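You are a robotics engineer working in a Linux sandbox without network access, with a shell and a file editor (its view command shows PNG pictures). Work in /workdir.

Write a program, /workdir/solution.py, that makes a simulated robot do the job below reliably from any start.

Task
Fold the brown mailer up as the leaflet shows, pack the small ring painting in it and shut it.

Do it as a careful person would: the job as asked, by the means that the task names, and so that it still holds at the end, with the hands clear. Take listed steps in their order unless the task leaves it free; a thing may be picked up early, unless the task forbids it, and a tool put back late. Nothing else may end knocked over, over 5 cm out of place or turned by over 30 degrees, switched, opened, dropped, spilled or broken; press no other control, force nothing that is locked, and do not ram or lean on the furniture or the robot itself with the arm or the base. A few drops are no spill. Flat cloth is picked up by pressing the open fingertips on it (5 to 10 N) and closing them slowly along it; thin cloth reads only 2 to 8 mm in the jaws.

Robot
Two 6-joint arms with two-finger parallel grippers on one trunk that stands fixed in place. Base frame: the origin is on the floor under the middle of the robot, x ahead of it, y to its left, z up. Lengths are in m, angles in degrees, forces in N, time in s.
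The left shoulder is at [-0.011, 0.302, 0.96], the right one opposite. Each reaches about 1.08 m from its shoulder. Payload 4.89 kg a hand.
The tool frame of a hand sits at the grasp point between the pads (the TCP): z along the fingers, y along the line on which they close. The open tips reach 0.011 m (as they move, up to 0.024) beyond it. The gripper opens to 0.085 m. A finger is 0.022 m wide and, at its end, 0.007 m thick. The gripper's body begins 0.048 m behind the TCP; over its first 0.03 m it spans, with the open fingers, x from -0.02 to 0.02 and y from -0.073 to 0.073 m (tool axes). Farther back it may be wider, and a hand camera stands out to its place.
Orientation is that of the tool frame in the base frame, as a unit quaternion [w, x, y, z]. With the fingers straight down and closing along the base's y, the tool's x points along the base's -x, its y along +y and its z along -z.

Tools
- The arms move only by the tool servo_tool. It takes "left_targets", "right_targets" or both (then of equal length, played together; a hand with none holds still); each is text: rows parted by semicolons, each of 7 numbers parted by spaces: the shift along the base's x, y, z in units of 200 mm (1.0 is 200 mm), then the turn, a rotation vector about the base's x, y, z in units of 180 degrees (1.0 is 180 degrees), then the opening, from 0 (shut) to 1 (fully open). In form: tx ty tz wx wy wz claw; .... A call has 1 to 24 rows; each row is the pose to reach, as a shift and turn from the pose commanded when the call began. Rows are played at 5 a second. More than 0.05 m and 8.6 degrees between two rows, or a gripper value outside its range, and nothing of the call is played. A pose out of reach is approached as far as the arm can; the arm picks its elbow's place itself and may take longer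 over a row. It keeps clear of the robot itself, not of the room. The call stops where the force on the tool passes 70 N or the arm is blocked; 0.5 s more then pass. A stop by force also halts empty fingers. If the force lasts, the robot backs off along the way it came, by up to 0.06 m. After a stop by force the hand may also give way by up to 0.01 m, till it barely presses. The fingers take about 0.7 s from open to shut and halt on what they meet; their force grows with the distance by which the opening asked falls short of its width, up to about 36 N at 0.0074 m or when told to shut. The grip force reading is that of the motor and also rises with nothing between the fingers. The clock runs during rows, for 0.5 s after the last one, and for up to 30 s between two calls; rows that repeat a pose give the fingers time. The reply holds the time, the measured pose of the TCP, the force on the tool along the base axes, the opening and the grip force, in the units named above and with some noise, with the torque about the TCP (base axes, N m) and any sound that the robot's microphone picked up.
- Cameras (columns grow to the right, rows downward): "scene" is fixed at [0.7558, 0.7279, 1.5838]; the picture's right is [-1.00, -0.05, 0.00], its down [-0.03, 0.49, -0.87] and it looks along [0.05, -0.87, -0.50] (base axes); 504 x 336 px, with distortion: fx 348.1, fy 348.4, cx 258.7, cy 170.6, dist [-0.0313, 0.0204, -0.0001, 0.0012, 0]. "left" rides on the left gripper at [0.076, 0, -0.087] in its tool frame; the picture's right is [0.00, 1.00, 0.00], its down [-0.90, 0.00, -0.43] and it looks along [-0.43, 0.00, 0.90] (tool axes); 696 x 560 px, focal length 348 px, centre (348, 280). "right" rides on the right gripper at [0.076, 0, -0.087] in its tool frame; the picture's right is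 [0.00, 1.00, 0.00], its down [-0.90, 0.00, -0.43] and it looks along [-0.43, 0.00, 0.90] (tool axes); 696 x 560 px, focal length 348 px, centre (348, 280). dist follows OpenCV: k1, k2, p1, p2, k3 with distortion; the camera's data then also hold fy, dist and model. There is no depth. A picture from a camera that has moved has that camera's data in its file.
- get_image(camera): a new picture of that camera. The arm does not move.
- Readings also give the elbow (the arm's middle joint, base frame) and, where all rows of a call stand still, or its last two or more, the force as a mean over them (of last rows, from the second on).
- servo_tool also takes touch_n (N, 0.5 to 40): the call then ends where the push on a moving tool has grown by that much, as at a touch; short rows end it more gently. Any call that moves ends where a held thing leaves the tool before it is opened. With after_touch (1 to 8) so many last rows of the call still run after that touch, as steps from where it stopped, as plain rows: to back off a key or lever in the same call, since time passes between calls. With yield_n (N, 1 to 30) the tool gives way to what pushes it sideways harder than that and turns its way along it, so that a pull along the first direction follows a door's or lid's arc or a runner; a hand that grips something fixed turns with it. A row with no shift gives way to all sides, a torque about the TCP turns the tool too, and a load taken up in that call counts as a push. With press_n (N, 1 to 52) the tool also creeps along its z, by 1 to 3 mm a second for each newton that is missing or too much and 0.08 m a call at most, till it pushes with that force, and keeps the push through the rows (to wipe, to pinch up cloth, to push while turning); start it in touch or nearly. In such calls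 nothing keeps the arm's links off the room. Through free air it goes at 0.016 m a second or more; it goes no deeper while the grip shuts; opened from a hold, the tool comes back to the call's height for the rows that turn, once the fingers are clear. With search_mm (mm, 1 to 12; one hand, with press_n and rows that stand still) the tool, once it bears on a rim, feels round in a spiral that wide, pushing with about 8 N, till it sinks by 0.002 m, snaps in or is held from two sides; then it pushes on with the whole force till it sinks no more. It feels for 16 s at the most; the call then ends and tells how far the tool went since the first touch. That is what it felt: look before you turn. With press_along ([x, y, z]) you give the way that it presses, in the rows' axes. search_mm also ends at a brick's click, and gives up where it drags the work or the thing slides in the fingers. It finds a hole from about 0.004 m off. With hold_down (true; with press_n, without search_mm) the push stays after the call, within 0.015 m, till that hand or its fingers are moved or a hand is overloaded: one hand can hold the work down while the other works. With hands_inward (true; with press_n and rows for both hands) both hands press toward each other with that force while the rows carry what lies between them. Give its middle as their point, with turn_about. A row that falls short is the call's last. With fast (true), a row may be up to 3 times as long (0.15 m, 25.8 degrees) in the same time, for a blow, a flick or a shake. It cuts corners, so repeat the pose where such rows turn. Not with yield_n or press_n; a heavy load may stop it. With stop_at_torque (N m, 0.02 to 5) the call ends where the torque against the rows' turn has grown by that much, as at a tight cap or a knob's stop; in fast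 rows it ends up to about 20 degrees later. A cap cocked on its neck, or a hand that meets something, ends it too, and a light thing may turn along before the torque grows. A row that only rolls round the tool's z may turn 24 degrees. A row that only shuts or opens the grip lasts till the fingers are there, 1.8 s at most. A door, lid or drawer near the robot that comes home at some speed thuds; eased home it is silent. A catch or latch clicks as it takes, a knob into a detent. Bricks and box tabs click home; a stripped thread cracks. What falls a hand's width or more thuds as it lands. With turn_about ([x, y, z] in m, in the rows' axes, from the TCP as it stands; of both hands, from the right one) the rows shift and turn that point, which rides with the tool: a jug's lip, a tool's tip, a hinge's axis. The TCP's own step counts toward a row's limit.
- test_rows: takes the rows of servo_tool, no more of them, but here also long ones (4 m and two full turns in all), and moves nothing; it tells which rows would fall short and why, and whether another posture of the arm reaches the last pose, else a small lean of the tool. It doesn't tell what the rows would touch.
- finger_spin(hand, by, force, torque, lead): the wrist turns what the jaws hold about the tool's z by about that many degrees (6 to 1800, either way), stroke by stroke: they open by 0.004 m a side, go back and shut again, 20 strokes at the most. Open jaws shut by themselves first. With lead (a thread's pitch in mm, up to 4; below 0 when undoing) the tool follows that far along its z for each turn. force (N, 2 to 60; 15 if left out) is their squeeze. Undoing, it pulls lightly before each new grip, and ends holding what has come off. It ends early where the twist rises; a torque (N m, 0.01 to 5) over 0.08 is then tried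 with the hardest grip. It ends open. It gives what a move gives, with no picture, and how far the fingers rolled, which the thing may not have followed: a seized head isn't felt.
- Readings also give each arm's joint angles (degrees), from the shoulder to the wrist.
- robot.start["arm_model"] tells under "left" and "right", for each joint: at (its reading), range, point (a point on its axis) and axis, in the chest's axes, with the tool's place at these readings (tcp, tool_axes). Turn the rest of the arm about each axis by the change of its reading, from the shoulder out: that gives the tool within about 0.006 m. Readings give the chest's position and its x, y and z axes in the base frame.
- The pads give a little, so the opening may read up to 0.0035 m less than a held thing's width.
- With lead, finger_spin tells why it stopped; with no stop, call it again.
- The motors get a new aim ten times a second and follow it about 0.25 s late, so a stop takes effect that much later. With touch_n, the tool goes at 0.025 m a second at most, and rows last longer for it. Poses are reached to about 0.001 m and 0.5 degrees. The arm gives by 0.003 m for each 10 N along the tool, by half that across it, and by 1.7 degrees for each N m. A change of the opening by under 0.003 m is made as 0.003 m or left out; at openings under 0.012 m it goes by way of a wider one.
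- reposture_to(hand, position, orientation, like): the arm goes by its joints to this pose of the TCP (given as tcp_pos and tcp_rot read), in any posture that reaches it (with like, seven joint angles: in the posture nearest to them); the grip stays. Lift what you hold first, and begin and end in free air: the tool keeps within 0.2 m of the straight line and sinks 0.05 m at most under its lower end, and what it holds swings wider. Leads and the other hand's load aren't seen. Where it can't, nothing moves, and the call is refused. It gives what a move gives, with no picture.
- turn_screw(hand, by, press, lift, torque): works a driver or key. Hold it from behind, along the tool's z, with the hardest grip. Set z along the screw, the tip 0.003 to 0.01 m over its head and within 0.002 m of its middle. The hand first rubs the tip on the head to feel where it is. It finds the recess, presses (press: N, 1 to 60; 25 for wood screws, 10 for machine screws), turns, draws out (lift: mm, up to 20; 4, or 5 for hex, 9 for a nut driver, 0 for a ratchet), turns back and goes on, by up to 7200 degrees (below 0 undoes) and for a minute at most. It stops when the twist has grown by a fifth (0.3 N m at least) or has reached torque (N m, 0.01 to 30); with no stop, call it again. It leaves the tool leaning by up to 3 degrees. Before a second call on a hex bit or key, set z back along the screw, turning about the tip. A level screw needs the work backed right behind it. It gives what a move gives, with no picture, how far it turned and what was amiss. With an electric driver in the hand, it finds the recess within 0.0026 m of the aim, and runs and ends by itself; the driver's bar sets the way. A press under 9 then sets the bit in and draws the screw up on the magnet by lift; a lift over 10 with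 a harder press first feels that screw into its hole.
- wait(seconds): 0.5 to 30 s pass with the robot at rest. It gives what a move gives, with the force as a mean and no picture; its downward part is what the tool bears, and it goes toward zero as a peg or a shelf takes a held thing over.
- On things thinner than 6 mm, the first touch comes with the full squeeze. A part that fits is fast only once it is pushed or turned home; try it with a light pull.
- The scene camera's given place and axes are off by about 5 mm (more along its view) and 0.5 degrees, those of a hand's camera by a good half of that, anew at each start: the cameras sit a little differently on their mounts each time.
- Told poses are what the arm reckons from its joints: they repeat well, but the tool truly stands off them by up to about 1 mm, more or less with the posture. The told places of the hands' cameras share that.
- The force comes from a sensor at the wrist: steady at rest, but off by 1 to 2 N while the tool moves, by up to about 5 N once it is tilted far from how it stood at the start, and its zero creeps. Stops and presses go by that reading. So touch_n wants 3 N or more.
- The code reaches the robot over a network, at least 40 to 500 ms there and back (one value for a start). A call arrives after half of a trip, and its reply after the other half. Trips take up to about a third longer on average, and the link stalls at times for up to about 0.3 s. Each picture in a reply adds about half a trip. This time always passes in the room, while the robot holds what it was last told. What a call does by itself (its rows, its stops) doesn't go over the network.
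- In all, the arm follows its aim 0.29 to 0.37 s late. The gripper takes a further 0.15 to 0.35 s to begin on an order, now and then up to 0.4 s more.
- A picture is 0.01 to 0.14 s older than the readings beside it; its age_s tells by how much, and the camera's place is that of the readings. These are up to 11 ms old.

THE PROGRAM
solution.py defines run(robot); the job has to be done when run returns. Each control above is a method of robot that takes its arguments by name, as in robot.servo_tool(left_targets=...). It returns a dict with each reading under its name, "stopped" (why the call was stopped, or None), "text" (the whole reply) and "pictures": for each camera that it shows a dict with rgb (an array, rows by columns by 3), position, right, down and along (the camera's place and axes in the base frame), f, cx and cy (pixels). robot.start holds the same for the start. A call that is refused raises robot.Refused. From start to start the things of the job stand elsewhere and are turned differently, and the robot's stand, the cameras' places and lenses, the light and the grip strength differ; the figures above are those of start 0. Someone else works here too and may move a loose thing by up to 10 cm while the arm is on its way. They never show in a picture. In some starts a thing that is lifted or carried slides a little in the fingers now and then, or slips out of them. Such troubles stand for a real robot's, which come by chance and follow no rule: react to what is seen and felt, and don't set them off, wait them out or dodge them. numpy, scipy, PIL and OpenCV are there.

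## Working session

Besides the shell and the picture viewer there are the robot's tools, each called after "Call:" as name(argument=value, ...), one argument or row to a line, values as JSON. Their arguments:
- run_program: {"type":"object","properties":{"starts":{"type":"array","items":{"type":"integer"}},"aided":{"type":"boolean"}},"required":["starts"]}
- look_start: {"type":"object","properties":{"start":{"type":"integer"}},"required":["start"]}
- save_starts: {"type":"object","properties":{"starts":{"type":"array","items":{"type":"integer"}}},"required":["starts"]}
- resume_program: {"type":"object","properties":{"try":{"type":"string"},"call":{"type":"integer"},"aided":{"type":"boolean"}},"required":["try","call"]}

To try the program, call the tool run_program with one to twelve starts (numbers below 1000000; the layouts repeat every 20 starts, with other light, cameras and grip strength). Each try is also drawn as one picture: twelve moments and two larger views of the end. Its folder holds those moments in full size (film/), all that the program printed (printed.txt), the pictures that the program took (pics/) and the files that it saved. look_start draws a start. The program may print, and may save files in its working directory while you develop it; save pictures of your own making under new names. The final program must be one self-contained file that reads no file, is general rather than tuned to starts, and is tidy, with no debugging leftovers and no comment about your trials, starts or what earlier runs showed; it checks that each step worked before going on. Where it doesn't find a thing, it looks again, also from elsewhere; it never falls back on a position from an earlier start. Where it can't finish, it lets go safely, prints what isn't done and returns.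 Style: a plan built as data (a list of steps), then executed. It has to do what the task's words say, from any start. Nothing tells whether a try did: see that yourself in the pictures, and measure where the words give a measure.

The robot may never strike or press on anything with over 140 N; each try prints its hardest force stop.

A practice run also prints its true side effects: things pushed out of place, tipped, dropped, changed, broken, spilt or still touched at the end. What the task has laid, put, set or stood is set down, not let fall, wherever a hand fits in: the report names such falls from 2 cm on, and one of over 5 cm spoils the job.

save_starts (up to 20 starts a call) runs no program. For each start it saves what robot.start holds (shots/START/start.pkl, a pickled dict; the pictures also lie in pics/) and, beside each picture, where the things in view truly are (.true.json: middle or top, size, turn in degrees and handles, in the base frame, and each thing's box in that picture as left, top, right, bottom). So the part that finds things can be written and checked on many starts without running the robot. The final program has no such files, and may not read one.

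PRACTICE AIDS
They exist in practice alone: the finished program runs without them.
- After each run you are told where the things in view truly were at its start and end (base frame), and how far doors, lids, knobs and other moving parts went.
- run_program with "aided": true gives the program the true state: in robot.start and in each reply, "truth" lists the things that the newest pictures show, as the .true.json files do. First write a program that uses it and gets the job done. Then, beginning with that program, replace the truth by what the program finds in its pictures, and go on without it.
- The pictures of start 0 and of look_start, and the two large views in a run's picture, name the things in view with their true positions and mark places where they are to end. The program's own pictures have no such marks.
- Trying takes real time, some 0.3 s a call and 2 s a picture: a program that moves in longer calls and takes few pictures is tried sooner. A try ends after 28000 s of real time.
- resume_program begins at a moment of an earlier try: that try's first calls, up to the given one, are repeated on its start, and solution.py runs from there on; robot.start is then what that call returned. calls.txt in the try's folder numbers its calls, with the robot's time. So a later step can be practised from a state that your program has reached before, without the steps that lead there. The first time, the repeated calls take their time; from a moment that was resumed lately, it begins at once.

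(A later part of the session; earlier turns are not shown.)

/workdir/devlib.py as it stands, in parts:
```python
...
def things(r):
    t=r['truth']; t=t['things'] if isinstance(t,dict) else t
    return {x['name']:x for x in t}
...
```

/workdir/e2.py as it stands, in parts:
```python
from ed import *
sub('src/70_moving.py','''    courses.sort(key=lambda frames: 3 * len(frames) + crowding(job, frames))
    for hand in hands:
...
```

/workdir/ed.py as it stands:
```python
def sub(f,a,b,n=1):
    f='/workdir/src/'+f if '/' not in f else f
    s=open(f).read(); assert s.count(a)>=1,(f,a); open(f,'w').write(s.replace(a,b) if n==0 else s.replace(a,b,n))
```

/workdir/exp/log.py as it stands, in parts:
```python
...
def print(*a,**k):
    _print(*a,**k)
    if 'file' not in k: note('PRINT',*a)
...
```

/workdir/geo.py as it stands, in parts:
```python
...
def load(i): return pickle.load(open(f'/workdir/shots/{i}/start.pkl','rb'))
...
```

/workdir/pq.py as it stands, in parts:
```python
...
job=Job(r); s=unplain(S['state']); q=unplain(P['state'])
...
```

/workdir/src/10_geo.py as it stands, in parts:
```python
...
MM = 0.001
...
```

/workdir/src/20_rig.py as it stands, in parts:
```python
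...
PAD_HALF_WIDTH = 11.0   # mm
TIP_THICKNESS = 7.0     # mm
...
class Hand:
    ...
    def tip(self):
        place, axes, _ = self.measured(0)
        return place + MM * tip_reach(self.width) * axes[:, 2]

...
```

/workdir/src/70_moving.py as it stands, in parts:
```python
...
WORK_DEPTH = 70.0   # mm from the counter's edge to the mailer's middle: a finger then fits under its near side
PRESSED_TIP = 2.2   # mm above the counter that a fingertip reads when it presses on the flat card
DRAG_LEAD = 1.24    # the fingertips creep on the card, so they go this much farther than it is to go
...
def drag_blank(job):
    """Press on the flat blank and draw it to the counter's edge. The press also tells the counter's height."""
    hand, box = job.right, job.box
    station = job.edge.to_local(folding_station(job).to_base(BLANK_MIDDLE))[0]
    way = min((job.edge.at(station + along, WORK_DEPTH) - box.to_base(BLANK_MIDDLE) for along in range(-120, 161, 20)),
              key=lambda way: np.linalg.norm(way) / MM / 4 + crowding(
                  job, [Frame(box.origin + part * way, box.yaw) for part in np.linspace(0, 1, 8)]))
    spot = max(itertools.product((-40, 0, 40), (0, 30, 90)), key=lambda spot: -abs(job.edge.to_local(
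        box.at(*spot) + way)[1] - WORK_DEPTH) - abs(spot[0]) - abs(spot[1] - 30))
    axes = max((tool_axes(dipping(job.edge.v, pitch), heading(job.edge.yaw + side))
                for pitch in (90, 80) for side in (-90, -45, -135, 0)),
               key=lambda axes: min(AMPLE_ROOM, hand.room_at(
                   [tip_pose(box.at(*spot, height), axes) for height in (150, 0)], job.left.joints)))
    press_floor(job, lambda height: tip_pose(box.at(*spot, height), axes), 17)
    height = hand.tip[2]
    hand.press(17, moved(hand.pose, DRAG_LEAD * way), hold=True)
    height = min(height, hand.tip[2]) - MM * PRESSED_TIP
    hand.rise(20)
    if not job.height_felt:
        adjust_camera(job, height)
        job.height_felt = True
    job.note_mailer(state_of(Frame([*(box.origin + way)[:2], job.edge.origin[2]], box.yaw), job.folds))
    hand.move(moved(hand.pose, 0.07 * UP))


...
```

Call:
run_program(
  starts=[514,520,529],
  aided=true,
)

```text
start 514: the program ran to its end; ended at 542 s after 198 calls; force stops 0; side effects: none; picture: runs/127_start514/film.png
truly, at the start (base frame, m): brown mailer middle [0.695, -0.321, 0.912], turned -137.0 degrees; small ring painting middle [0.951, -0.121, 0.967], turned 147.0 degrees; brown mailer inside top [0.698, -0.323, 0.914], turned -137.0 degrees; brown mailer right inner wall middle [0.563, -0.442, 0.912], turned to 0.0 degrees (shut 90.0, open 0.0); brown mailer right wall top middle [0.585, -0.422, 0.912], turned to 0.0 degrees (shut 90.0, open 0.0); brown mailer right outer wall middle [0.607, -0.402, 0.912], turned to 0.0 degrees (shut 90.0, open 0.0); brown mailer right front ear middle [0.551, -0.336, 0.912], turned to -0.0 degrees (shut 90.0, open 0.0); brown mailer right back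 ear middle [0.668, -0.464, 0.912], turned to 0.0 degrees (shut 90.0, open 0.0); brown mailer front wall middle [0.636, -0.256, 0.912], turned to 0.0 degrees (shut 90.0, open 0.0); brown mailer left front ear middle [0.723, -0.177, 0.912], turned to -0.0 degrees (shut 90.0, open 0.0); brown mailer right lid wing middle [0.74, -0.519, 0.912], turned to 0.0 degrees (shut 90.0, open 0.0); brown mailer back wall middle [0.755, -0.386, 0.912], turned to -0.0 degrees (shut 90.0, open 0.0); grey wiping cloth middle [0.412, -0.763, 0.912], its own corners [[0.206, -0.78, 0.912], [0.42, -0.963, 0.912], [0.608, -0.75, 0.912], [0.394, -0.567, 0.912]], 100% lying open
truly, at the end (base frame, m): brown mailer middle [0.685, -0.226, 0.912], turned -45.0 degrees; small ring painting middle [0.951, -0.121, 0.967], turned 147.0 degrees; brown mailer inside top [0.688, -0.223, 0.914], turned -45.0 degrees; brown mailer left inner wall middle [0.606, -0.146, 0.968], turned to 68.4 degrees (shut 90.0, open 0.0); brown mailer right front ear middle [0.723, -0.32, 0.941], turned to 80.7 degrees (shut 90.0, open 0.0); brown mailer left wall top middle [0.591, -0.131, 0.951], turned to 38.8 degrees (shut 90.0, open 0.0); brown mailer left front ear middle [0.592, -0.187, 0.941], turned to 83.1 degrees (shut 90.0, open 0.0); brown mailer left lid wing middle [0.671, -0.097, 1.026], turned to 0.1 degrees (shut 90.0, open 0.0); brown mailer left back ear middle [0.645, -0.13, 0.942], turned to 76.3 degrees (shut 90.0, open 0.0); brown mailer left outer wall middle [0.605, -0.145, 0.93], turned to 40.8 degrees (shut 90.0, open 0.0); brown mailer right back ear middle [0.778, -0.266, 0.942], turned to 82.6 degrees (shut 90.0, open 0.0); brown mailer right outer wall middle [0.769, -0.312, 0.912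], turned to -0.0 degrees (shut 90.0, open 0.0); brown mailer front wall middle [0.638, -0.272, 0.938], turned to 81.7 degrees (shut 90.0, open 0.0); brown mailer right wall top middle [0.79, -0.333, 0.913], turned to 0.8 degrees (shut 90.0, open 0.0); brown mailer lid middle [0.742, -0.17, 1.024], turned to -1.4 degrees (shut 90.0, open 0.0); brown mailer right lid wing middle [0.813, -0.242, 1.026], turned to 0.5 degrees (shut 90.0, open 0.0)
truly, parts that move: brown mailer right inner wall turns from 90 (shut) to 0 (open) degrees: 0 at the start, -1.2 to 0.6 on the way, 0.6 at the end; brown mailer right wall top turns from 90 (shut) to 0 (open) degrees: 0 at the start, -1.6 to 0.8 on the way, 0.8 at the end; brown mailer right outer wall turns from 90 (shut) to 0 (open) degrees: 0 at the start, -4.4 to 1 on the way, -0 at the end; brown mailer right front ear turns from 90 (shut) to 0 (open) degrees: -0 at the start, -5.6 to 139.3 on the way, 80.7 at the end; brown mailer right back ear turns from 90 (shut) to 0 (open) degrees: 0 at the start, -12.5 to 142.5 on the way, 82.6 at the end; brown mailer front wall turns from 90 (shut) to 0 (open) degrees: 0 at the start, -0.1 to 140.2 on the way, 81.7 at the end; brown mailer left front ear turns from 90 (shut) to 0 (open) degrees: -0 at the start, -8.3 to 143 on the way, 83.1 at the end; brown mailer right lid wing turns from 90 (shut) to 0 (open) degrees: 0 at the start, 0 to 0.5 on the way, 0.5 at the end
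roll the first side wall over and lock it: the inner wall did not go down into the box
roll the first side wall over and lock it: the inner wall did not go down into the box
Not done: roll the first side wall over and lock it; roll the other side wall over and lock it; stand the painting in the box; lay the painting flat; fold one wing of the lid in; fold the other wing in; fold the flap; shut the lid

start 520: the program ran to its end; ended at 397 s after 152 calls; force stops 0; side effects: none; picture: runs/127_start520/film.png
truly, at the start (base frame, m): brown mailer middle [0.853, -0.271, 0.913], turned 111.0 degrees; small ring painting middle [1.008, -0.073, 0.967], turned 85.0 degrees; brown mailer inside top [0.85, -0.272, 0.914], turned 111.0 degrees; brown mailer tuck flap middle [0.613, -0.363, 0.912], turned to 0.0 degrees (shut 90.0, open 0.0); brown mailer lid middle [0.69, -0.333, 0.913], turned to 0.0 degrees (shut 90.0, open 0.0); brown mailer right lid wing middle [0.652, -0.239, 0.913], turned to 0.0 degrees (shut 90.0, open 0.0); brown mailer left lid wing middle [0.725, -0.428, 0.913], turned to 0.0 degrees (shut 90.0, open 0.0); brown mailer back wall middle [0.771, -0.302, 0.913], turned to -0.1 degrees (shut 90.0, open 0.0); brown mailer right back ear middle [0.73, -0.193, 0.913], turned to -0.0 degrees (shut 90.0, open 0.0); brown mailer left back ear middle [0.814, -0.411, 0.913], turned to -0.0 degrees (shut 90.0, open 0.0)
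truly, at the end (base frame, m): brown mailer middle [0.734, -0.18, 0.912], turned -45.0 degrees; small ring painting middle [1.008, -0.073, 0.967], turned 85.0 degrees; brown mailer inside top [0.737, -0.177, 0.914], turned -45.0 degrees; brown mailer left lid wing middle [0.708, -0.062, 1.027], turned to -0.2 degrees (shut 90.0, open 0.0); brown mailer left wall top middle [0.67, -0.117, 0.965], turned to 93.4 degrees (shut 90.0, open 0.0); brown mailer left outer wall middle [0.667, -0.114, 0.939], turned to 89.5 degrees (shut 90.0, open 0.0); brown mailer left inner wall middle [0.672, -0.119, 0.939], turned to 85.8 degrees (shut 90.0, open 0.0); brown mailer left back ear middle [0.694, -0.092, 0.938], turned to 89.5 degrees (shut 90.0, open 0.0); brown mailer tuck flap middle [0.782, -0.131, 1.108], turned to 0.0 degrees (shut 90.0, open 0.0); brown mailer lid middle [0.78, -0.133, 1.025], turned to -1.3 degrees (shut 90.0, open 0.0); brown mailer front wall middle [0.69, -0.224, 0.939], turned to 89.0 degrees (shut 90.0, open 0.0); brown mailer back wall middle [0.777, -0.136, 0.939], turned to 88.7 degrees (shut 90.0, open 0.0); brown mailer right lid wing middle [0.852, -0.205, 1.027], turned to 0.0 degrees (shut 90.0, open 0.0); brown mailer right front ear middle [0.776, -0.271, 0.938], turned to 81.3 degrees (shut 90.0, open 0.0); brown mailer right back ear middle [0.825, -0.221, 0.938], turned to 82.6 degrees (shut 90.0, open 0.0); brown mailer right outer wall middle [0.819, -0.264, 0.913], turned to 0.5 degrees (shut 90.0, open 0.0)
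truly, parts that move: brown mailer tuck flap turns from 90 (shut) to 0 (open) degrees: 0 at the start, 0 to 0 on the way, 0 at the end; brown mailer lid turns from 90 (shut) to 0 (open) degrees: 0 at the start, -1.5 to 0.2 on the way, -1.3 at the end; brown mailer right lid wing turns from 90 (shut) to 0 (open) degrees: 0 at the start, 0 to 0 on the way, 0 at the end; brown mailer left lid wing turns from 90 (shut) to 0 (open) degrees: 0 at the start, -0.2 to 0.6 on the way, -0.2 at the end; brown mailer back wall turns from 90 (shut) to 0 (open) degrees: -0.1 at the start, -0.1 to 141.2 on the way, 88.7 at the end; brown mailer right back ear turns from 90 (shut) to 0 (open) degrees: -0 at the start, -7.5 to 141.3 on the way, 82.6 at the end; brown mailer left back ear turns from 90 (shut) to 0 (open) degrees: -0 at the start, -10.9 to 140.5 on the way, 89.5 at the end; brown mailer left outer wall turns from 90 (shut) to 0 (open) degrees: -0 at the start, -2 to 90.5 on the way, 89.5 at the end
The mailer is folded, packed and shut.

start 529: the program ran to its end; ended at 626 s after 243 calls; force stops 0; side effects: none; picture: runs/127_start529/film.png
truly, at the start (base frame, m): brown mailer middle [0.745, -0.001, 0.913], turned -56.0 degrees; small ring painting middle [0.812, 0.344, 0.967], turned -177.0 degrees; brown mailer inside top [0.748, 0.001, 0.914], turned -56.0 degrees; brown mailer front wall middle [0.672, -0.05, 0.913], turned to -0.0 degrees (shut 90.0, open 0.0); brown mailer left front ear middle [0.608, 0.048, 0.913], turned to -0.0 degrees (shut 90.0, open 0.0); brown mailer left inner wall middle [0.646, 0.148, 0.913], turned to 0.0 degrees (shut 90.0, open 0.0); brown mailer right front ear middle [0.738, -0.147, 0.913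], turned to -0.0 degrees (shut 90.0, open 0.0); brown mailer left wall top middle [0.662, 0.123, 0.913], turned to -0.0 degrees (shut 90.0, open 0.0); brown mailer left outer wall middle [0.678, 0.098, 0.913], turned to -0.0 degrees (shut 90.0, open 0.0); picture holder middle [0.812, 0.344, 0.928], turned -177.0 degrees
truly, at the end (base frame, m): brown mailer middle [0.652, -0.005, 0.912], turned -9.0 degrees; small ring painting middle [0.812, 0.344, 0.967], turned -177.0 degrees; brown mailer inside top [0.653, -0.001, 0.914], turned -9.0 degrees; brown mailer left inner wall middle [0.517, 0.015, 0.963], turned to 59.9 degrees (shut 90.0, open 0.0); brown mailer left wall top middle [0.51, 0.017, 0.936], turned to 27.7 degrees (shut 90.0, open 0.0); brown mailer left lid wing middle [0.565, 0.092, 1.025], turned to 0.9 degrees (shut 90.0, open 0.0); brown mailer left outer wall middle [0.536, 0.013, 0.923], turned to 23.5 degrees (shut 90.0, open 0.0); brown mailer left back ear middle [0.559, 0.051, 0.942], turned to 67.3 degrees (shut 90.0, open 0.0); brown mailer left front ear middle [0.552, -0.029, 0.942], turned to 78.1 degrees (shut 90.0, open 0.0); brown mailer tuck flap middle [0.667, 0.093, 1.104], turned to 0.1 degrees (shut 90.0, open 0.0); brown mailer lid middle [0.665, 0.077, 1.023], turned to -0.8 degrees (shut 90.0, open 0.0); brown mailer front wall middle [0.642, -0.07, 0.938], turned to 81.2 degrees (shut 90.0, open 0.0); brown mailer back wall middle [0.662, 0.06, 0.939], turned to 79.3 degrees (shut 90.0, open 0.0); brown mailer right lid wing middle [0.765, 0.062, 1.025], turned to 1.2 degrees (shut 90.0, open 0.0); brown mailer right front ear middle [0.738, -0.058, 0.942], turned to 83.7 degrees (shut 90.0, open 0.0); brown mailer right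 back ear middle [0.752, 0.02, 0.942], turned to 80.1 degrees (shut 90.0, open 0.0)
truly, parts that move: brown mailer front wall turns from 90 (shut) to 0 (open) degrees: -0 at the start, -0.9 to 139.6 on the way, 81.2 at the end; brown mailer left front ear turns from 90 (shut) to 0 (open) degrees: -0 at the start, -7.1 to 139.2 on the way, 78.1 at the end; brown mailer left inner wall turns from 90 (shut) to 0 (open) degrees: 0 at the start, 0 to 121.4 on the way, 59.9 at the end; brown mailer right front ear turns from 90 (shut) to 0 (open) degrees: -0 at the start, -6.4 to 144.8 on the way, 83.7 at the end; brown mailer left wall top turns from 90 (shut) to 0 (open) degrees: -0 at the start, -0 to 66.5 on the way, 27.7 at the end; brown mailer left outer wall turns from 90 (shut) to 0 (open) degrees: -0 at the start, -2.4 to 90.5 on the way, 23.5 at the end; brown mailer right outer wall turns from 90 (shut) to 0 (open) degrees: -0 at the start, -7.7 to 2 on the way, 0.2 at the end; brown mailer right wall top turns from 90 (shut) to 0 (open) degrees: -0 at the start, -0 to 5.2 on the way, 0.5 at the end
roll the first side wall over and lock it: the inner wall did not go down into the box
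roll the first side wall over and lock it: it has not worked
Not done: roll the first side wall over and lock it; roll the other side wall over and lock it; stand the painting in the box; lay the painting flat; fold one wing of the lid in; fold the other wing in; fold the flap; shut the lid
```

```bash
cd /workdir && awk '/^STEP 6/{f=1} f' runs/127_start514/log.txt | head -44 | cut -c1-170; grep -B1 "^STEP 6" runs/127_start514/log.txt runs/127_start520/log.txt runs/127_start529/log.txt | grep SEE
```

```text
STEP 6 roll the first side wall over and lock it calls 131
  132 t362 r hold_walls/travel/send [ 90.4 -33.5  78.5] w46.4 [0.4 0.3 2.5]  
  133 t366 l hold_walls/travel/send [-97.5  -0.3  99.2] w85.2 [-0.3 -0.3 -0.9]  
  134 t368 r close_in/travel/send [ 90.2 -33.6  78.3] w46.4 [0.6 0.6 1.8]  
 pic 24 confirm 
  AGREE 95%
  136 t372 r approach/touch/send [89.9  5.6 14.6] w46.4 [0.5 0.1 2.8]  
  137 t376 l approach/touch/send [-97.6  -0.3  66.2] w85.2 [ 0.3  0.6 -0.5]  
  138 t377 l hold_walls/move/send [-97.3  -0.7  58.6] w87.2 [-0.4  0.1  5.3]  
  139 t379 l hold_walls/move/send [-95.9  -0.8  54.1] w78.0 [-1.3  0.3  4.7]  
  140 t381 l hold_walls/move/send [-94.9  -1.3  52.7] w66.0 [-2.1 -1.9  7.2]  
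  141 t383 l hold_walls/move/send [-94.1  -2.4  52.5] w58.5 [-2.5 -2.9 10.7]  
  142 t385 r shut_on/grip/send [91.2  7.1 14. ] w3.2 [2.5 1.  4.7]  
  143 t387 l hold_walls/move/send [-93.9  -0.8 106.9] w59.2 [ 0.6  0.1 -1. ]  
  144 t393 l roll_side/travel/send [-230.1   -8.   -20.3] w0.0 [-0.2 -1.   4.5]  
  145 t398 l roll_side/move/send [-97.6  -8.8  63.3] w48.5 [-2.7 -1.1  3.9]  
  146 t400 l roll_side/move/send [-98.8  -8.7  70.2] w66.5 [-3.3 -1.5  3.7]  
  147 t404 l roll_side/move/send [-73.   -8.5  52.9] w52.4 [-1.1  0.2  5. ]  
  148 t406 l roll_side/move/send [-73.   -8.3  38.8] w44.4 [0.6 0.9 2.3]  
  149 t407 l lock_side/move/send [-72.1  -8.3  17.1] w44.4 [1.2 0.4 0.4]  
  150 t410 l lock_side/move/send [-84.8  -8.5   9.1] w19.6 [ 0.8  0.8 -0.4] stopped in row 8 (left hand): 
  151 t414 l lock_side/move/send [-91.9  -8.1   9.5] w9.2 [ 2.8  0.9 -0.4]  
  152 t416 l lock_side/grip/send [-91.7  -8.2  10.5] w30.4 [ 1.5  0.6 -0.2]  
  153 t418 l lock_side/move/send [-86.9  -7.7  66.1] w0.0 [-0.2  0.2 -0. ]  
  154 t420 l lock_side/touch/send [-86.2  -7.6  63.2] w0.0 [-0.1  1.1  0.7] stopped in row 1 (left hand): 
  155 t422 l lock_side/press/send [-85.2  -7.7  61.3] w0.0 [ 1.8  1.2 16.6]  
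  156 t423 l rise/move/send [-87.   -8.4  78.8] w0.0 [ 0.3  0.6 -0.7]  
  157 t425 l roll_side/move/send [-74.9  -7.6  75.3] w50.0 [-0.2  0.7 -0.2]  
  158 t429 l lock_side/move/send [-72.9  -7.5  22.8] w53.2 [-1.9  0.6  8.5]  
  159 t434 l lock_side/move/send [-92.   -7.4  19.4] w53.6 [ 1.1 -0.6  9.9]  
PRINT roll the first side wall over and lock it: the inner wall did not go down into the box
  160 t438 l withdraw/grip/send [-91.9  -7.4  30.2] w77.2 [ 0.2 -0.   4.6]  
  161 t439 l withdraw/send [-91.8  -7.8  99.3] w74.5 [ 0.3  0.8 -1.1]  
  162 t441 r withdraw/grip/send [90.2  7.4 14.1] w22.8 [0.9 0.3 3.2]  
  163 t443 r withdraw/send [ 90.  -35.5  82. ] w22.8 [1.1 0.8 2.7]  
  164 t450 r view_of/travel/send [ 43.8 -73.5 283.7] w84.8 [0.7 0.3 2.1]  
  165 t453 r view_of/travel/send [ 31.4 -81.8 335.8] w84.8 [0.4 0.2 1.9]  
 pic 25 look 
  SEE 65% err [ 1.4  1.4 -5.5] y-0.3 moved [2. 3.] y0 outer- 29/40 top- 70/39 inner- 91/62 fe- 91/83 be- 91/76 front 89/82 back 78/81 fe+ 74/81 be+ 76/83
  167 t460 r hold_walls/travel/send [ 76.6 -43.2 130.6] w46.1 [ 0.3 -0.1  3.6]  
  168 t462 r hold_walls/travel/send [ 88.9 -32.5  77.6] w46.1 [0.7 0.1 3. ]  
  169 t465 l hold_walls/travel/send [-98.4   0.1  94.2] w85.2 [ 0.1  0.1 -0.7]  
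  170 t467 r close_in/travel/send [ 88.8 -32.4  77.8] w46.1 [0.8 0.  2.9]  
  171 t471 r approach/touch/send [89.3  7.7 14.4] w46.1 [0.4 0.4 3.1]  
runs/127_start514/log.txt-  SEE 64% err [-0.6 -1.  -5.5] y-0.3 moved [ 0. -0.] y-0 fe- 81/83 be- 79/76 front 73/74 back 65/65 fe+ 74/80 be+ 76/82
runs/127_start520/log.txt-  SEE 82% err [ 0.2  0.4 -0.1] y0.1 moved [-0.  0.] y-0 fe- 79/82 be- 81/81 front 78/78 back 75/75 fe+ 80/81 be+ 83/82
runs/127_start529/log.txt-  SEE 83% err [2.  2.  4.9] y0.3 moved [0. 0.] y0 fe- 79/81 be- 81/84 front 78/78 back 76/76 fe+ 83/83 be+ 84/80
```

```bash
cd /workdir && awk '/^STEP 6/{f=1} f' runs/127_start520/log.txt | sed -n 6,26p | cut -c1-130; echo; awk '/^STEP 6/{f=1} f' runs/127_start529/log.txt | sed -n 6,22p | cut -c1-130
```

```text
  AGREE 99%
  128 t338 r approach/touch/send [89.5  6.2 14.1] w46.5 [ 0.1  1.  -0.1]  
  129 t340 l approach/touch/send [-97.8  -0.3  66.4] w85.2 [ 0.1  0.3 -0.2]  
  130 t342 l hold_walls/move/send [-96.8   0.1  55.7] w85.2 [-0.4 -0.2  0.4]  
  131 t344 l hold_walls/move/send [-95.2  -0.1  53.2] w76.5 [-0.3 -0.6  3.1]  
  132 t346 l hold_walls/move/send [-95.5  -0.3  50.4] w63.9 [-1.1 -0.3  3.7]  
  133 t348 l hold_walls/move/send [-94.    0.2  49.3] w57.9 [-1.3  0.3  4.5]  
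  134 t350 r shut_on/grip/send [90.2  8.1 11.9] w2.7 [-0.1  1.  -0.1]  
  135 t352 l hold_walls/move/send [-93.6  -0.  107.1] w57.9 [-0.2  0.1 -0.5]  
  136 t357 l roll_side/travel/send [-229.9   -8.1  -19.9] w0.0 [-1.  -1.5 -1.8]  
  137 t362 l roll_side/move/send [-98.1  -8.1  64. ] w48.3 [-3.  -3.1 -3.3]  
  138 t364 l roll_side/move/send [-99.1  -7.9  70.7] w66.9 [-3.8 -2.9 -3.4]  
  139 t368 l roll_side/move/send [-72.2  -8.1  51.6] w50.7 [-1.6  0.4  0.9]  
  140 t370 l roll_side/move/send [-72.4  -8.   38.9] w44.7 [-1.   0.7  2.3]  
  141 t371 l lock_side/move/send [-72.8  -8.6  18.1] w44.7 [-0.6 -0.1  3.5]  
  142 t376 l lock_side/move/send [-91.8  -7.8  13.3] w9.3 [ 5.  -0.3  6.5]  
  143 t379 l lock_side/grip/send [-91.8  -7.7  14.1] w30.3 [ 0.6 -0.2  0.2]  
  144 t381 l lock_side/move/send [-87.5  -7.6  66.5] w0.0 [ 0.  -0.1 -0.1]  
  145 t383 l lock_side/touch/send [-86.4  -7.9  55.7] w0.0 [ 0.1 -0.   1. ] heard:click, click stopped in row 1 (left hand): 
  146 t385 l lock_side/press/send [-86.1  -8.1  53.6] w0.0 [ 0.3 -0.8 16.5]  
  147 t387 l rise/move/send [-86.7  -8.6  71.6] w0.0 [-0.1 -0.5 -0.4]  

  AGREE 95%
  165 t424 r approach/touch/send [89.8  7.1 13.9] w46.3 [-0.3 -0.1 -0.8]  
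  166 t426 l approach/touch/send [-97.1   0.1  66.7] w85.2 [ 0.1 -0.8  0.5]  
  167 t428 l hold_walls/move/send [-96.5  -0.1  55.1] w85.2 [ 0.1 -0.4  0.8]  
  168 t430 l hold_walls/move/send [-95.2   0.4  51.3] w76.3 [-0.1 -1.   2.8]  
  169 t431 l hold_walls/move/send [-94.4   0.1  49.6] w66.5 [-0. -1.  1.]  
  170 t433 l hold_walls/move/send [-93.5  -0.4  47.7] w58.3 [-0.3 -0.1  2.8]  
  171 t436 r shut_on/grip/send [89.5  8.4 11.9] w3.1 [-0.8 -0.2 -1. ]  
  172 t437 l hold_walls/move/send [-93.7  -0.2 106.9] w58.3 [ 0.1 -0.2 -0.2]  
  173 t442 l roll_side/travel/send [-229.4   -7.8  -20.1] w0.0 [-0.8 -3.4  0.4]  
  174 t448 l roll_side/move/send [-97.6  -8.1  64. ] w48.0 [-3.1 -2.9 -0.9]  
  175 t450 l roll_side/move/send [-98.5  -8.2  71.2] w66.5 [-3.9 -3.6 -0.9]  
  176 t453 l roll_side/move/send [-72.1  -8.5  51.8] w53.3 [-0.8 -2.4  3.3]  
  177 t455 l roll_side/move/send [-72.6  -8.1  39.6] w43.7 [-0.5 -0.7  4.2]  
  178 t456 l lock_side/move/send [-71.9  -8.1  17.8] w43.7 [-0.2 -0.4  3.3]  
  179 t461 l lock_side/move/send [-91.8  -7.6  10.2] w9.6 [3.  1.  1.3]  
  180 t463 l lock_side/grip/send [-91.8  -8.1  11. ] w30.5 [1.5 0.6 0.6]  
```

```bash
cd /workdir && for k in 514 520 529; do echo == $k; awk '/^STEP 1 /{f=1} /^STEP 2 /{f=0} f' runs/127_start$k/log.txt | grep -v "view_of\| pic " | cut -c1-170; done; echo; for d in runs/1[01]*_start*/ runs/120*/; do [ -f $d/log.txt ] && awk -v d=$d '/^STEP 1 /{f=1} /^STEP 2 /{f=0} f&&/SEE/&&/err/{s=$0} END{if(s){sub(/.*err/,"",s); sub(/y.*/,"",s); printf "%s%s; ", substr(d,6,14), s}}' $d/log.txt; done
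```

```text
== 514
STEP 1 draw the blank to the counter's edge calls 12
  13 t42 r press_floor/travel/send [  0.8  30.4 150.4] w0.0 [ 0.1 -1.1  0.1]  
  AGREE 100%
  15 t44 r press_floor/move/send [ 0.8 29.9 74.6] w0.0 [ 0.4 -0.9  0.2]  
  16 t48 r approach/touch/send [ 0.6 30.1 14. ] w0.0 [ 0.4 -0.8  0.5]  
  17 t50 r press_floor/touch/send [ 0.2 30.3  8. ] w0.0 [-0.2 -0.8  0.6] stopped in row 1 (right hand): 
  18 t52 r press_floor/press/send [ 0.2 30.2  7.6] w0.0 [ 2.4 -2.5 15.2]  
  19 t57 r drag_blank/press/send [   1.3 -129.2    7.7] w0.0 [ 0.7  7.2 15.4]  
  20 t58 r rise/move/send [   2.3 -133.6   19.7] w0.0 [ 0.  -0.4  0. ]  
  21 t60 r drag_blank/move/send [ 1.  -1.9 84.4] w0.0 [ 0.1 -1.1 -0.2]  
  SEE 95% err [ 0.8 -0.7 -0. ] y-0.1 moved [-2. 12.] y0 
== 520
STEP 1 draw the blank to the counter's edge calls 12
  13 t38 r press_floor/travel/send [ -0.2  30.3 150.6] w0.0 [-0.1  0.   0.2]  
  AGREE 100%
  15 t40 r press_floor/move/send [ 0.1 30.5 75.6] w0.0 [0.1 0.3 0.3]  
  16 t44 r approach/touch/send [-0.1 30.1 14.1] w0.0 [-0.2  0.1  0.3]  
  17 t46 r press_floor/touch/send [-0.5 29.6  2.9] w0.0 [-0.4  0.1  0.5] stopped in row 1 (right hand): 
  18 t48 r press_floor/press/send [-0.5 29.6  2.5] w0.0 [ 0.1  2.1 14.6]  
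  19 t52 r drag_blank/press/send [137.1  97.2   2.6] w0.0 [-8.8 -2.5 16.5]  
  20 t54 r rise/move/send [140.5  99.9  13.4] w0.0 [-0.5 -0.  -0.3]  
  21 t56 r drag_blank/move/send [27.7 44.1 83.3] w0.0 [-0.4  0.1 -0.3]  
  SEE 81% err [-0.1 -0.8  0.3] y-0.1 moved [-15. -10.] y2 
== 529
STEP 1 draw the blank to the counter's edge calls 12
  13 t40 r press_floor/travel/send [  0.1  30.4 150.2] w0.0 [-0.1  0.3 -0.1]  
  AGREE 100%
  15 t42 r press_floor/move/send [ 0.  30.4 75.9] w0.0 [-0.6  0.3  0.3]  
  16 t45 r approach/touch/send [-0.1 30.4 13.7] w0.0 [0.4 0.4 0.2]  
  17 t47 r press_floor/touch/send [-0.5 30.7  0.4] w0.0 [-0.3  0.1  0.9] stopped in row 1 (right hand): 
  18 t50 r press_floor/press/send [-0.4 30.6 -0. ] w0.0 [-0.  -1.7 14.6]  
  19 t55 r drag_blank/press/send [ -90.8 -124.8   -0.3] w0.0 [ 3.5  7.7 15.7]  
  20 t56 r rise/move/send [ -93.1 -128.5   11.4] w0.0 [ 0.4  0.7 -0.2]  
  21 t58 r drag_blank/move/send [-18.5  -0.7  84.1] w0.0 [-0.4  0.8 -0.4]  
  SEE 94% err [0.2 2.7 2.4] y0.0 moved [ 6. 11.] y-0 

101_start41/ [-0.3  0.4  0.2] ; 101_start44/ [-0.6 -0.3  0.3] ; 106_start49/ [ 0.  -0.5  0.2] ; 106_start69/ [-0.   0.4 -0.1] ; 112_start49/ [-0.1 -0.6  0.2] ; 112_start69/ [-0.2  0.2 -0.1] ; 115_start100/ [ 0.3 -0.4  0.6] ; 115_start101/ [ 0.8 -1.2  0.1] ; 115_start102/ [ 0.   0.2 -0.1] ; 115_start103/ [ 0.3 -0.5  0.2] ; 115_start104/ [0.8 1.  0.2] ; 115_start105/ [ 0.4  0.1 -0.2] ; 115_start106/ [ 1.   1.2 -0. ] ; 115_start107/ [-1.1  0.9  0.3] ; 115_start108/ [ 0.1  1.  -0.4] ; 115_start110/ [-0.6  1.6  0.5] ; 115_start111/ [-0.3 -0.1 -0.2] ; 115_start112/ [ 0.2 -0.4 -0.3] ; 117_start128/ [ 0.4  0.3 -0.9] ; 117_start129/ [0.6 0.8 0.4] ; 119_start209/ [-0.  -0.5 -0.2] ; 119_start211/ [ 0.7  0.4 -0.2] ; 119_start213/ [0.5 0.8 0.3] ; 119_start214/ [-0.6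  1.   0.1] ; 120_start100/ [0.3 0.1 0.6] ; 120_start102/ [-0.3  0.  -0.3] ; 120_start104/ [0.6 0.8 0.1] ; 120_start108/ [-0.   1.2 -0.3] ; 120_start111/ [-0.5  0.  -0.2] ; 120_start129/ [1.  0.8 0.3] ; 120_start213/ [0.5 0.8 0.2] ; 120_start216/ [ 0.5 -0.3  0.4] ; 
```

```bash
cd /workdir && for k in 514 529; do echo == $k; grep "^STEP\|SEE\|PRINT" runs/127_start$k/log.txt | cut -c1-62 | sed 's/^STEP \([0-9]*\).*/S\1/' | paste -sd' ' | fold -w 4000; done; sed -n '/^def find_mailer/,/^def agreement/p' src/40_sight.py; sed -n '/    def fit/,/^[A-Za-z]/p' src/40_sight.py
```

```text
== 514
S0 S1   SEE 95% err [ 0.8 -0.7 -0. ] y-0.1 moved [-2. 12.] y0  S2   SEE 73% err [ 1.2 -0.1 -4.2] y0.0 moved [2. 4.] y-1    SEE 65% err [ 0.7  1.  -5.5] y0.3 moved [-2. -1.] y1    SEE 73% err [ 0.8  1.3 -5.5] y0.1 moved [-5. -1.] y2 front 7 S3   SEE 75% err [ 0.3  0.7 -5.5] y0.1 moved [-5.  4.] y-2 back 8 S4   SEE 79% err [ 0.1  0.9 -5.5] y0.1 moved [-0. -0.] y0 front 7   SEE 72% err [-0.3  0.9 -5.5] y0.0 moved [-1. -0.] y-0 fe+ 80 S5   SEE 70% err [-0.2 -0.8 -5.5] y-0.4 moved [-0. -2.] y-0 front   SEE 64% err [-0.6 -1.  -5.5] y-0.3 moved [ 0. -0.] y-0 fe- 8 S6 PRINT roll the first side wall over and lock it: the inner wal   SEE 65% err [ 1.4  1.4 -5.5] y-0.3 moved [2. 3.] y0 outer- 2 PRINT roll the first side wall over and lock it: the inner wal PRINT Not done: roll the first side wall over and lock it; rol
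== 529
S0 S1   SEE 94% err [0.2 2.7 2.4] y0.0 moved [ 6. 11.] y-0  S2   SEE 95% err [-1.4  1.7  3.2] y0.3 moved [-2.  1.] y0    SEE 96% err [-2.5 -0.1  4.2] y0.2 moved [-2. -0.] y-0    SEE 92% err [-2.3 -1.4  4.8] y0.0 moved [-1. -1.] y-0    SEE 93% err [-2.4 -1.3  4.9] y0.0 moved [-0. -0.] y-0    SEE 88% err [-2.2 -1.8  4.9] y0.4 moved [-18.   5.] y-3 fron S3   SEE 87% err [-2.6 -1.5  4.9] y0.5 moved [-0.  0.] y0 front 8   SEE 83% err [-2.3 -1.   4.9] y0.1 moved [-14. -17.] y6 back  S4   SEE 79% err [-2.5 -2.1  4.9] y0.4 moved [-0. -1.] y0 front 8   SEE 82% err [-2.1 -1.8  4.9] y0.3 moved [-0. -0.] y-0 fe+ 80 S5   SEE 88% err [2.4 2.3 4.9] y0.3 moved [3. 3.] y0 front 79/78    SEE 83% err [2.  2.  4.9] y0.3 moved [0. 0.] y0 fe- 79/81 be S6 PRINT roll the first side wall over and lock it: the inner wal   SEE 85% err [1.4 0.9 4.9] y0.1 moved [ 1. -2.] y1 outer- 38/   SEE 84% err [0.9 2.  4.9] y0.1 moved [ 2. -2.] y0 outer- 6/2 PRINT roll the first side wall over and lock it: it has not wo PRINT Not done: roll the first side wall over and lock it; rol
def find_mailer(view, evidence, last, hoped, locked, turns):
    """The mailer, and the share of its outline that fits.

    It is sought near its `last` state, with and without the folds `hoped` for. `locked` folds do not give.
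    """
    last = {**dict.fromkeys(hoped, 0.0), **last, **locked}
    likely = {name: angle for name, angle in {**last, **hoped}.items() if name in PANELS and name not in locked}
    guesses = [{**last, "yaw": last["yaw"] + turn,
                **{name: last[name] + part * (angle - last[name]) for name, angle in hoped.items()}}
               for part in ((0, 0.35, 0.7, 1) if hoped else (0,)) for turn in turns]
    state = MAILER.match(view, evidence, guesses, ("x", "y", "yaw", *likely), likely)
    slack = {name: 1.5 for name in ("lid", "flap", ("wing", 1), ("wing", -1))}
    spreads = {"x": 10, "y": 10, "yaw": 5, **slack, **dict.fromkeys(likely, 4)}
    state, share = MAILER.fit([(view, evidence)], {**dict.fromkeys(slack, 0.0), **state}, spreads, reaches=(8, 4, 3, 3))
    return {name: value for name, value in state.items() if name in last}, share


def find_painting(views, edge):
    """The painting, and the share of its outline that fits: in its holder, on the counter, or else propped up."""
    shown = [(view, painting_evidence(view, edge)) for view in views]
    rests = ((HOLDER_SEAT, 90.0, [{}]), (0.0, 90.0, [{}, {"heel": 5, "z": 1}]), (0.0, 0.0, [{}, {"lean": 5}]))
    found = [(0.0, None, 0.0)]
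    for (view, evidence), (seat, lean, freedoms) in itertools.product(shown, rests):
        resting = {"z": edge.origin[2] / MM + seat, "lean": lean, "heel": 0.0}
        for pixels in blobs(evidence * view.over_counter(edge)):
            if 300 < len(pixels) < 30000:
                guesses = guesses_on(view, pixels, resting, rest_painting(resting)["painting"][1], range(0, 180, 15))
                rough = PAINTING.match(view, evidence, guesses, ("x", "y", "yaw"))
                for free in freedoms:
                    state, share = PAINTING.fit(shown, rough, dict(x=20, y=20, yaw=15, **free))
                    covered = sum((PAINTING.mask(other, state) * (dark > 0)).sum() for other, dark in shown)
                    if abs(edge.to_local(frame_of(state).origin)[1]) < COUNTER_DEPTH:
                        likely = (0.7 if free else 1) * (1 if lean else 0.75)
                        found.append((likely * share * np.sqrt(covered), state, share))
    return max(found, key=lambda option: option[0])[1:]


def find_packed(view, box):
    """The painting in the box, leaning on the front wall or flat on the floor; None if it does not show there."""
    def spots(pixels, height):
        return box.to_local(view.on_level(pixels, box.origin[2] + MM * height))[:, :2].astype(np.float32)

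    patches = [pixels for pixels in blobs(blue_evidence(view), 3, 40)
               if len(pixels) > 100 and (np.abs(spots(pixels, WALL).mean(axis=0)) < (BASE_U, BASE_V + 25)).all()]
    if not patches:
        return None
    tops = [spots(pixels, PAINTING_HEIGHT) for pixels in patches]
    in_line = [top for top in tops if abs(top[:, 1].mean() - tops[0][:, 1].mean()) < 8]
    (u, v), size, _ = cv2.minAreaRect(np.vstack(in_line))
    if min(size) < 30 and max(size) > 0.7 * PAINTING_LENGTH and v < -45:
        hidden = max(0, PAINTING_LENGTH - max(size)) / 2
        return leaning_painting(box, np.clip(0, u - hidden, u + hidden), v)
    (u, v), size, _ = cv2.minAreaRect(spots(np.vstack(patches), CARD + PAINTING_THICKNESS))
    if min(size) > 45 and max(size) < PAINTING_LENGTH + 11:
        return state_of(Frame(box.at(u, v, CARD), box.yaw), {"lean": 0.0, "heel": 0.0})
    return None


def agreement(view, evidence, shape, state):
    def fit(self, shown, state, spreads, mount=None, reaches=(10, 5, 3, 3)):
        """Move the state's values named in `spreads` till the silhouette lies on the edges in the pictures.

        `shown` holds pairs of a view and its evidence. A camera's `mount`, if given, is corrected too.
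        Returns the state and the share of the silhouette that lies on an edge.
        """
        keys = list(spreads)
        start = np.r_[[state[key] for key in keys], [] if mount is None else np.zeros(6)]
        spread = np.r_[list(spreads.values()), [] if mount is None else [3, 3, 3, 0.3, 0.3, 0.3]]

        def at(values):
            if mount is not None:
                mount[:] = values[len(keys):]
            return {**state, **dict(zip(keys, values))}

        def misses(values):
            points = self.rim(at(values))[0]
            return np.concatenate([((view.project(points[chosen]) - goals) * normals).sum(axis=1)
                                   for view, chosen, goals, normals in found])

        values = start if mount is None else np.r_[start[:len(keys)], mount]
        for reach in reaches:
            found, count = [], 0
            for view, evidence in shown:
                chosen, pixels, normals = self.silhouette(view, at(values))
                offsets = find_edges(view, evidence, pixels, normals, reach)
                good, count = np.isfinite(offsets), count + len(chosen)
                found.append((view, chosen[good], (pixels + offsets[:, None] * normals)[good], normals[good]))
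            miss = misses(values)
            slopes = np.array([(misses(values + 0.1 * nudge) - miss) / 0.1 for nudge in np.eye(len(values))]).T
            change = np.zeros(len(values))
            for _ in range(8):
                weighted = slopes.T / (1 + ((miss + slopes @ change) / (0.25 * reach)) ** 2)
                change = -np.linalg.solve(weighted @ slopes + np.diag(spread ** -2.0),
                                          weighted @ miss + (values - start) / spread ** 2)
            values = values + change
        share = (np.abs(misses(values)) < 1.5).sum() / max(count, 80 * len(shown))
        return at(values), share


def frame_of(state):
```

```bash
cd /workdir && for k in 514 520 529; do echo == $k; grep "press_floor/press\|lock_side/press" runs/127_start$k/log.txt | cut -c1-90 | head -5; done; awk '/^STEP 2 /{f=1} /^STEP 4 /{f=0} f' runs/127_start529/log.txt | grep "shut_on\|fold_wall\|approach" | cut -c1-130; grep -n "def truebox" -A4 devlib.py; cat > e1.py <<'EOF'
from lib import *
for run in ('127_start529','127_start514','127_start520','119_start209','120_start129'):
    for n in (4,6,7,9):
        P=pickle.load(open(f'runs/{run}/p%03d.pkl'%n,'rb')); T=things(P)
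        if 'brown mailer' in T: print(run,n,P['tag'],T['brown mailer']['centre'][2],T['brown mailer'].get('tilt'),'edge z %.4f'%P['state']['edge'][1][2],'station',[round(s[1][2],4) for s in P['state']['stations'].values()])
EOF
./py e1.py
```

```text
== 514
  18 t52 r press_floor/press/send [ 0.2 30.2  7.6] w0.0 [ 2.4 -2.5 15.2]  
  84 t224 r press_floor/press/send [-38.7 -10.4  11.3] w0.0 [ 2.6  2.2 16.8]  
  116 t312 r press_floor/press/send [ 37.7 -10.2  11.4] w0.0 [-2.8 -3.  16.7]  
  155 t422 l lock_side/press/send [-85.2  -7.7  61.3] w0.0 [ 1.8  1.2 16.6]  
  190 t521 l lock_side/press/send [-84.5  -8.1  61.5] w0.0 [ 2.4  0.5 17.1]  
== 520
  18 t48 r press_floor/press/send [-0.5 29.6  2.5] w0.0 [ 0.1  2.1 14.6]  
  76 t193 r press_floor/press/send [-38.  -10.9   6. ] w0.0 [ 2.5  1.6 16.7]  
  108 t279 r press_floor/press/send [38.2 -9.8  6. ] w0.0 [-2.1 -1.7 16.5]  
  146 t385 l lock_side/press/send [-86.1  -8.1  53.6] w0.0 [ 0.3 -0.8 16.5]  
== 529
  18 t50 r press_floor/press/send [-0.4 30.6 -0. ] w0.0 [-0.  -1.7 14.6]  
  113 t277 r press_floor/press/send [-38.2  -9.8   1.3] w0.0 [ 2.4  1.3 16.7]  
  145 t363 r press_floor/press/send [ 38.  -10.2   1.2] w0.0 [-2.2 -1.7 16.9]  
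  183 t470 l lock_side/press/send [-84.9  -8.3  54. ] w0.0 [ 1.5 -0.2 17.8]  
  219 t570 l lock_side/press/send [-84.9  -8.2  54.1] w0.0 [-1.5 -0.2 16.3]  
  26 t72 l approach/touch/send [-45.7 -89.7   6. ] w38.4 [ 2.2 -3.  -0.5]  
  27 t74 l shut_on/grip/send [-45.5 -88.1   7.1] w3.1 [ 2.  -2.1  0.8]  
  35 t91 l approach/touch/send [182.1 -30.1   5.3] w37.9 [ 3.4 -1.6  0.1]  
  36 t93 l shut_on/grip/send [181.3 -28.5   8.6] w4.8 [ 3.2 -0.3  2.6]  
  44 t111 l approach/touch/send [183.5  27.2   5.8] w37.9 [ 2.7  1.5 -0.1]  
  45 t113 l shut_on/grip/send [182.5  27.8   5.9] w3.1 [2.6 1.6 0.5]  
  54 t135 l approach/touch/send [118.8  95.4   2.7] w37.9 [ 1.6  3.2 -0.2]  
  55 t137 l shut_on/grip/send [117.5  95.3   2.5] w2.9 [ 1.4  3.2 -0.3]  
  63 t153 l approach/touch/send [115.7 -85.3   9.1] w34.8 [1.9 1.2 2. ]  
  64 t155 l shut_on/grip/send [114.8 -84.9   8.9] w2.9 [1.9 1.1 2. ]  
  65 t161 l fold_wall/move/send [116.4 -50.5  25. ] w3.6 [1.1 3.1 2.3]  
  66 t162 l fold_wall/move/send [117.3 -42.4  17.9] w4.3 [2.9 0.6 5.7]  
  68 t170 l fold_wall/move/send [116.1 -61.6  26.4] w2.9 [0.9 2.9 0.4]  
  69 t172 l fold_wall/grip/send [115.9 -61.4  26.2] w24.7 [0.6 2.7 0.7]  
  70 t174 l fold_wall/move/send [218.2 -61.3  56.2] w24.7 [-0.2  2.6  0.5]  
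  76 t188 r approach/touch/send [  0.3 -64.7  24.8] w31.2 [-1.1  0.   0.1]  
  77 t190 r shut_on/grip/send [ -0.4 -64.3  24.5] w2.9 [-0.7 -0.6  0.2]  
  86 t211 l approach/touch/send [115.7  85.4   8.8] w36.0 [ 1.2  3.3 -0.6]  
  87 t213 l shut_on/grip/send [114.8  84.9   8.6] w3.1 [ 1.2  3.3 -0.6]  
  88 t219 l fold_wall/move/send [116.2  50.9  24.8] w5.3 [1.6 1.6 3.3]  
  89 t220 l fold_wall/move/send [116.8  42.3  16.7] w4.1 [2.  3.9 6.3]  
  91 t228 l fold_wall/move/send [115.7  61.5  25.5] w3.1 [0.1 1.8 0.3]  
  92 t230 l fold_wall/grip/send [115.9  61.4  25.7] w24.7 [0.2 2.3 0.6]  
  93 t232 l fold_wall/move/send [218.1  61.3  56.3] w24.7 [0.2 2.2 1.3]  
13:def truebox(r):
14-    T=things(r); ref={'brown mailer':('centre',0,0),'brown mailer back wall':('pivot',0,61.5),'brown mailer front wall':('pivot',0,-61.5),'brown mailer left outer wall':('pivot',-93.2,0),'brown mailer right outer wall':('pivot',93.2,0)}
15-    A=[];Bq=[]; ys=[np.radians(T['brown mailer']['yaw'])]
16-    for k,(f,u,v) in ref.items():
17-        if k in T: A.append([u/1000,v/1000]); Bq.append(T[k][f][:2])
127_start529 4 look_for_painting 0.913 0 edge z 0.9159 station []
127_start529 6 confirm 0.913 0 edge z 0.9159 station [np.float64(0.9159)]
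127_start529 7 look 0.913 0 edge z 0.9134 station [np.float64(0.9159)]
127_start529 9 look 0.913 0 edge z 0.9134 station [np.float64(0.9159)]
127_start514 4 look_for_painting 0.912 0 edge z 0.9055 station []
127_start514 6 confirm 0.912 0 edge z 0.9055 station [np.float64(0.9055)]
127_start514 7 look 0.913 0 edge z 0.9110 station [np.float64(0.9055)]
127_start514 9 look 0.913 0 edge z 0.9110 station [np.float64(0.9055)]
127_start520 4 look_for_painting 0.913 0 edge z 0.9109 station []
127_start520 6 confirm 0.913 0 edge z 0.9109 station [np.float64(0.9109)]
127_start520 7 look 0.913 0 edge z 0.9113 station [np.float64(0.9109)]
127_start520 9 look 0.913 0 edge z 0.9113 station [np.float64(0.9109)]
119_start209 4 look_for_painting 0.913 0 edge z 0.9105 station []
119_start209 6 confirm 0.913 0 edge z 0.9105 station [np.float64(0.9105)]
119_start209 7 look 0.913 0 edge z 0.9108 station [np.float64(0.9105)]
119_start209 9 look 0.913 0 edge z 0.9108 station [np.float64(0.9105)]
120_start129 4 look_for_painting 0.913 0 edge z 0.9097 station []
120_start129 6 confirm 0.913 0 edge z 0.9097 station [np.float64(0.9097)]
120_start129 7 look 0.913 0 edge z 0.9113 station [np.float64(0.9097)]
120_start129 9 look 0.913 0 edge z 0.9113 station [np.float64(0.9097)]
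```

```bash
cd /workdir && cat > e.py <<'EOF'
from ed import sub
sub('src/70_moving.py','''    height = min(height, hand.tip[2]) - MM * PRESSED_TIP
''','''    height = min(height, hand.tip[2]) - MM * (PRESSED_TIP + np.abs(axes[2, :2]) @ (PAD_HALF_WIDTH, TIP_THICKNESS))
''')
sub('src/70_moving.py','''        job.height_felt = True
''','''        job.height_felt, job.stations = True, {}
''')
sub('src/70_moving.py',"that a fingertip reads when it presses on the flat card","that a fingertip's lowest edge reads when it presses on the flat card")
EOF
python3 e.py; grep -n get_image runs/126_start520/calls.txt | awk '{printf "%s(%s) ",$1,$2}' | sed 's/[0-9]*://g'; echo; sed -n 148,176p runs/126_start520/calls.txt | awk '{printf "%s:%s ",$1,$2}'; echo; grep "^STEP\|SEE\|PRINT" runs/127_start520/log.txt | cut -c1-110
```

```text
2(6.2) 4(10.4) 6(14.2) 8(17.0) 10(25.9) 12(28.9) 14(37.4) 23(57.5) 26(66.0) 33(80.2) 36(88.1) 46(114.8) 48(119.9) 58(146.9) 61(155.7) 69(173.6) 72(182.2) 90(231.5) 92(236.1) 101(260.5) 104(268.4) 123(320.0) 127(331.3) 149(393.1) 184(490.9) 219(593.0) 266(712.9) 268(715.7) 
148:392.8 149:393.1 150:399.7 151:402.7 152:406.2 153:407.7 154:411.7 155:414.1 156:415.8 157:417.9 158:420.1 159:422.0 160:424.4 161:425.7 162:427.0 163:432.4 164:437.8 165:439.9 166:443.2 167:445.4 168:447.0 169:451.8 170:455.0 171:457.3 172:458.9 173:461.1 174:462.5 175:464.8 176:468.0 
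STEP 0 find the mailer and the painting calls 0
STEP 1 draw the blank to the counter's edge calls 12
  SEE 81% err [-0.1 -0.8  0.3] y-0.1 moved [-15. -10.] y2 
STEP 2 fold the front wall up calls 23
  SEE 86% err [-0.2 -0.9 -0.1] y0.1 moved [-1. -0.] y0 
  SEE 89% err [ 0.1 -0.3 -0.1] y-0.0 moved [-6. -3.] y2 front 82/82
STEP 3 fold the back wall up calls 46
  SEE 85% err [-0.5 -0.7 -0.1] y0.3 moved [-3. -1.] y1 back 80/80 front 81/81
STEP 4 fold the first two ears in calls 58
  SEE 91% err [-0.2 -0.5 -0.1] y0.0 moved [-0. -1.] y-0 front 82/81 back 79/79
  SEE 89% err [-0.2 -0.8 -0.1] y0.0 moved [-0. -0.] y-0 fe+ 80/81 be+ 80/82 front 79/78 back 75/75
STEP 5 fold the other two ears in calls 90
  SEE 85% err [ 0.6  0.4 -0.1] y0.1 moved [2. 0.] y0 front 79/78 back 70/70 fe+ 80/81 be+ 80/82
  SEE 82% err [ 0.2  0.4 -0.1] y0.1 moved [-0.  0.] y-0 fe- 79/82 be- 81/81 front 78/78 back 75/75 fe+ 80/81 b
STEP 6 roll the first side wall over and lock it calls 123
  SEE 88% err [ 0.4  0.1 -0.1] y0.1 moved [-0. -1.] y0 fe+ 80/81 be+ 83/83
STEP 7 roll the other side wall over and lock it calls 152
STEP 8 stand the painting in the box calls 152
STEP 9 lay the painting flat calls 152
STEP 10 fold one wing of the lid in calls 152
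STEP 11 fold the other wing in calls 152
STEP 12 fold the flap calls 152
STEP 13 shut the lid calls 152
PRINT The mailer is folded, packed and shut.
```

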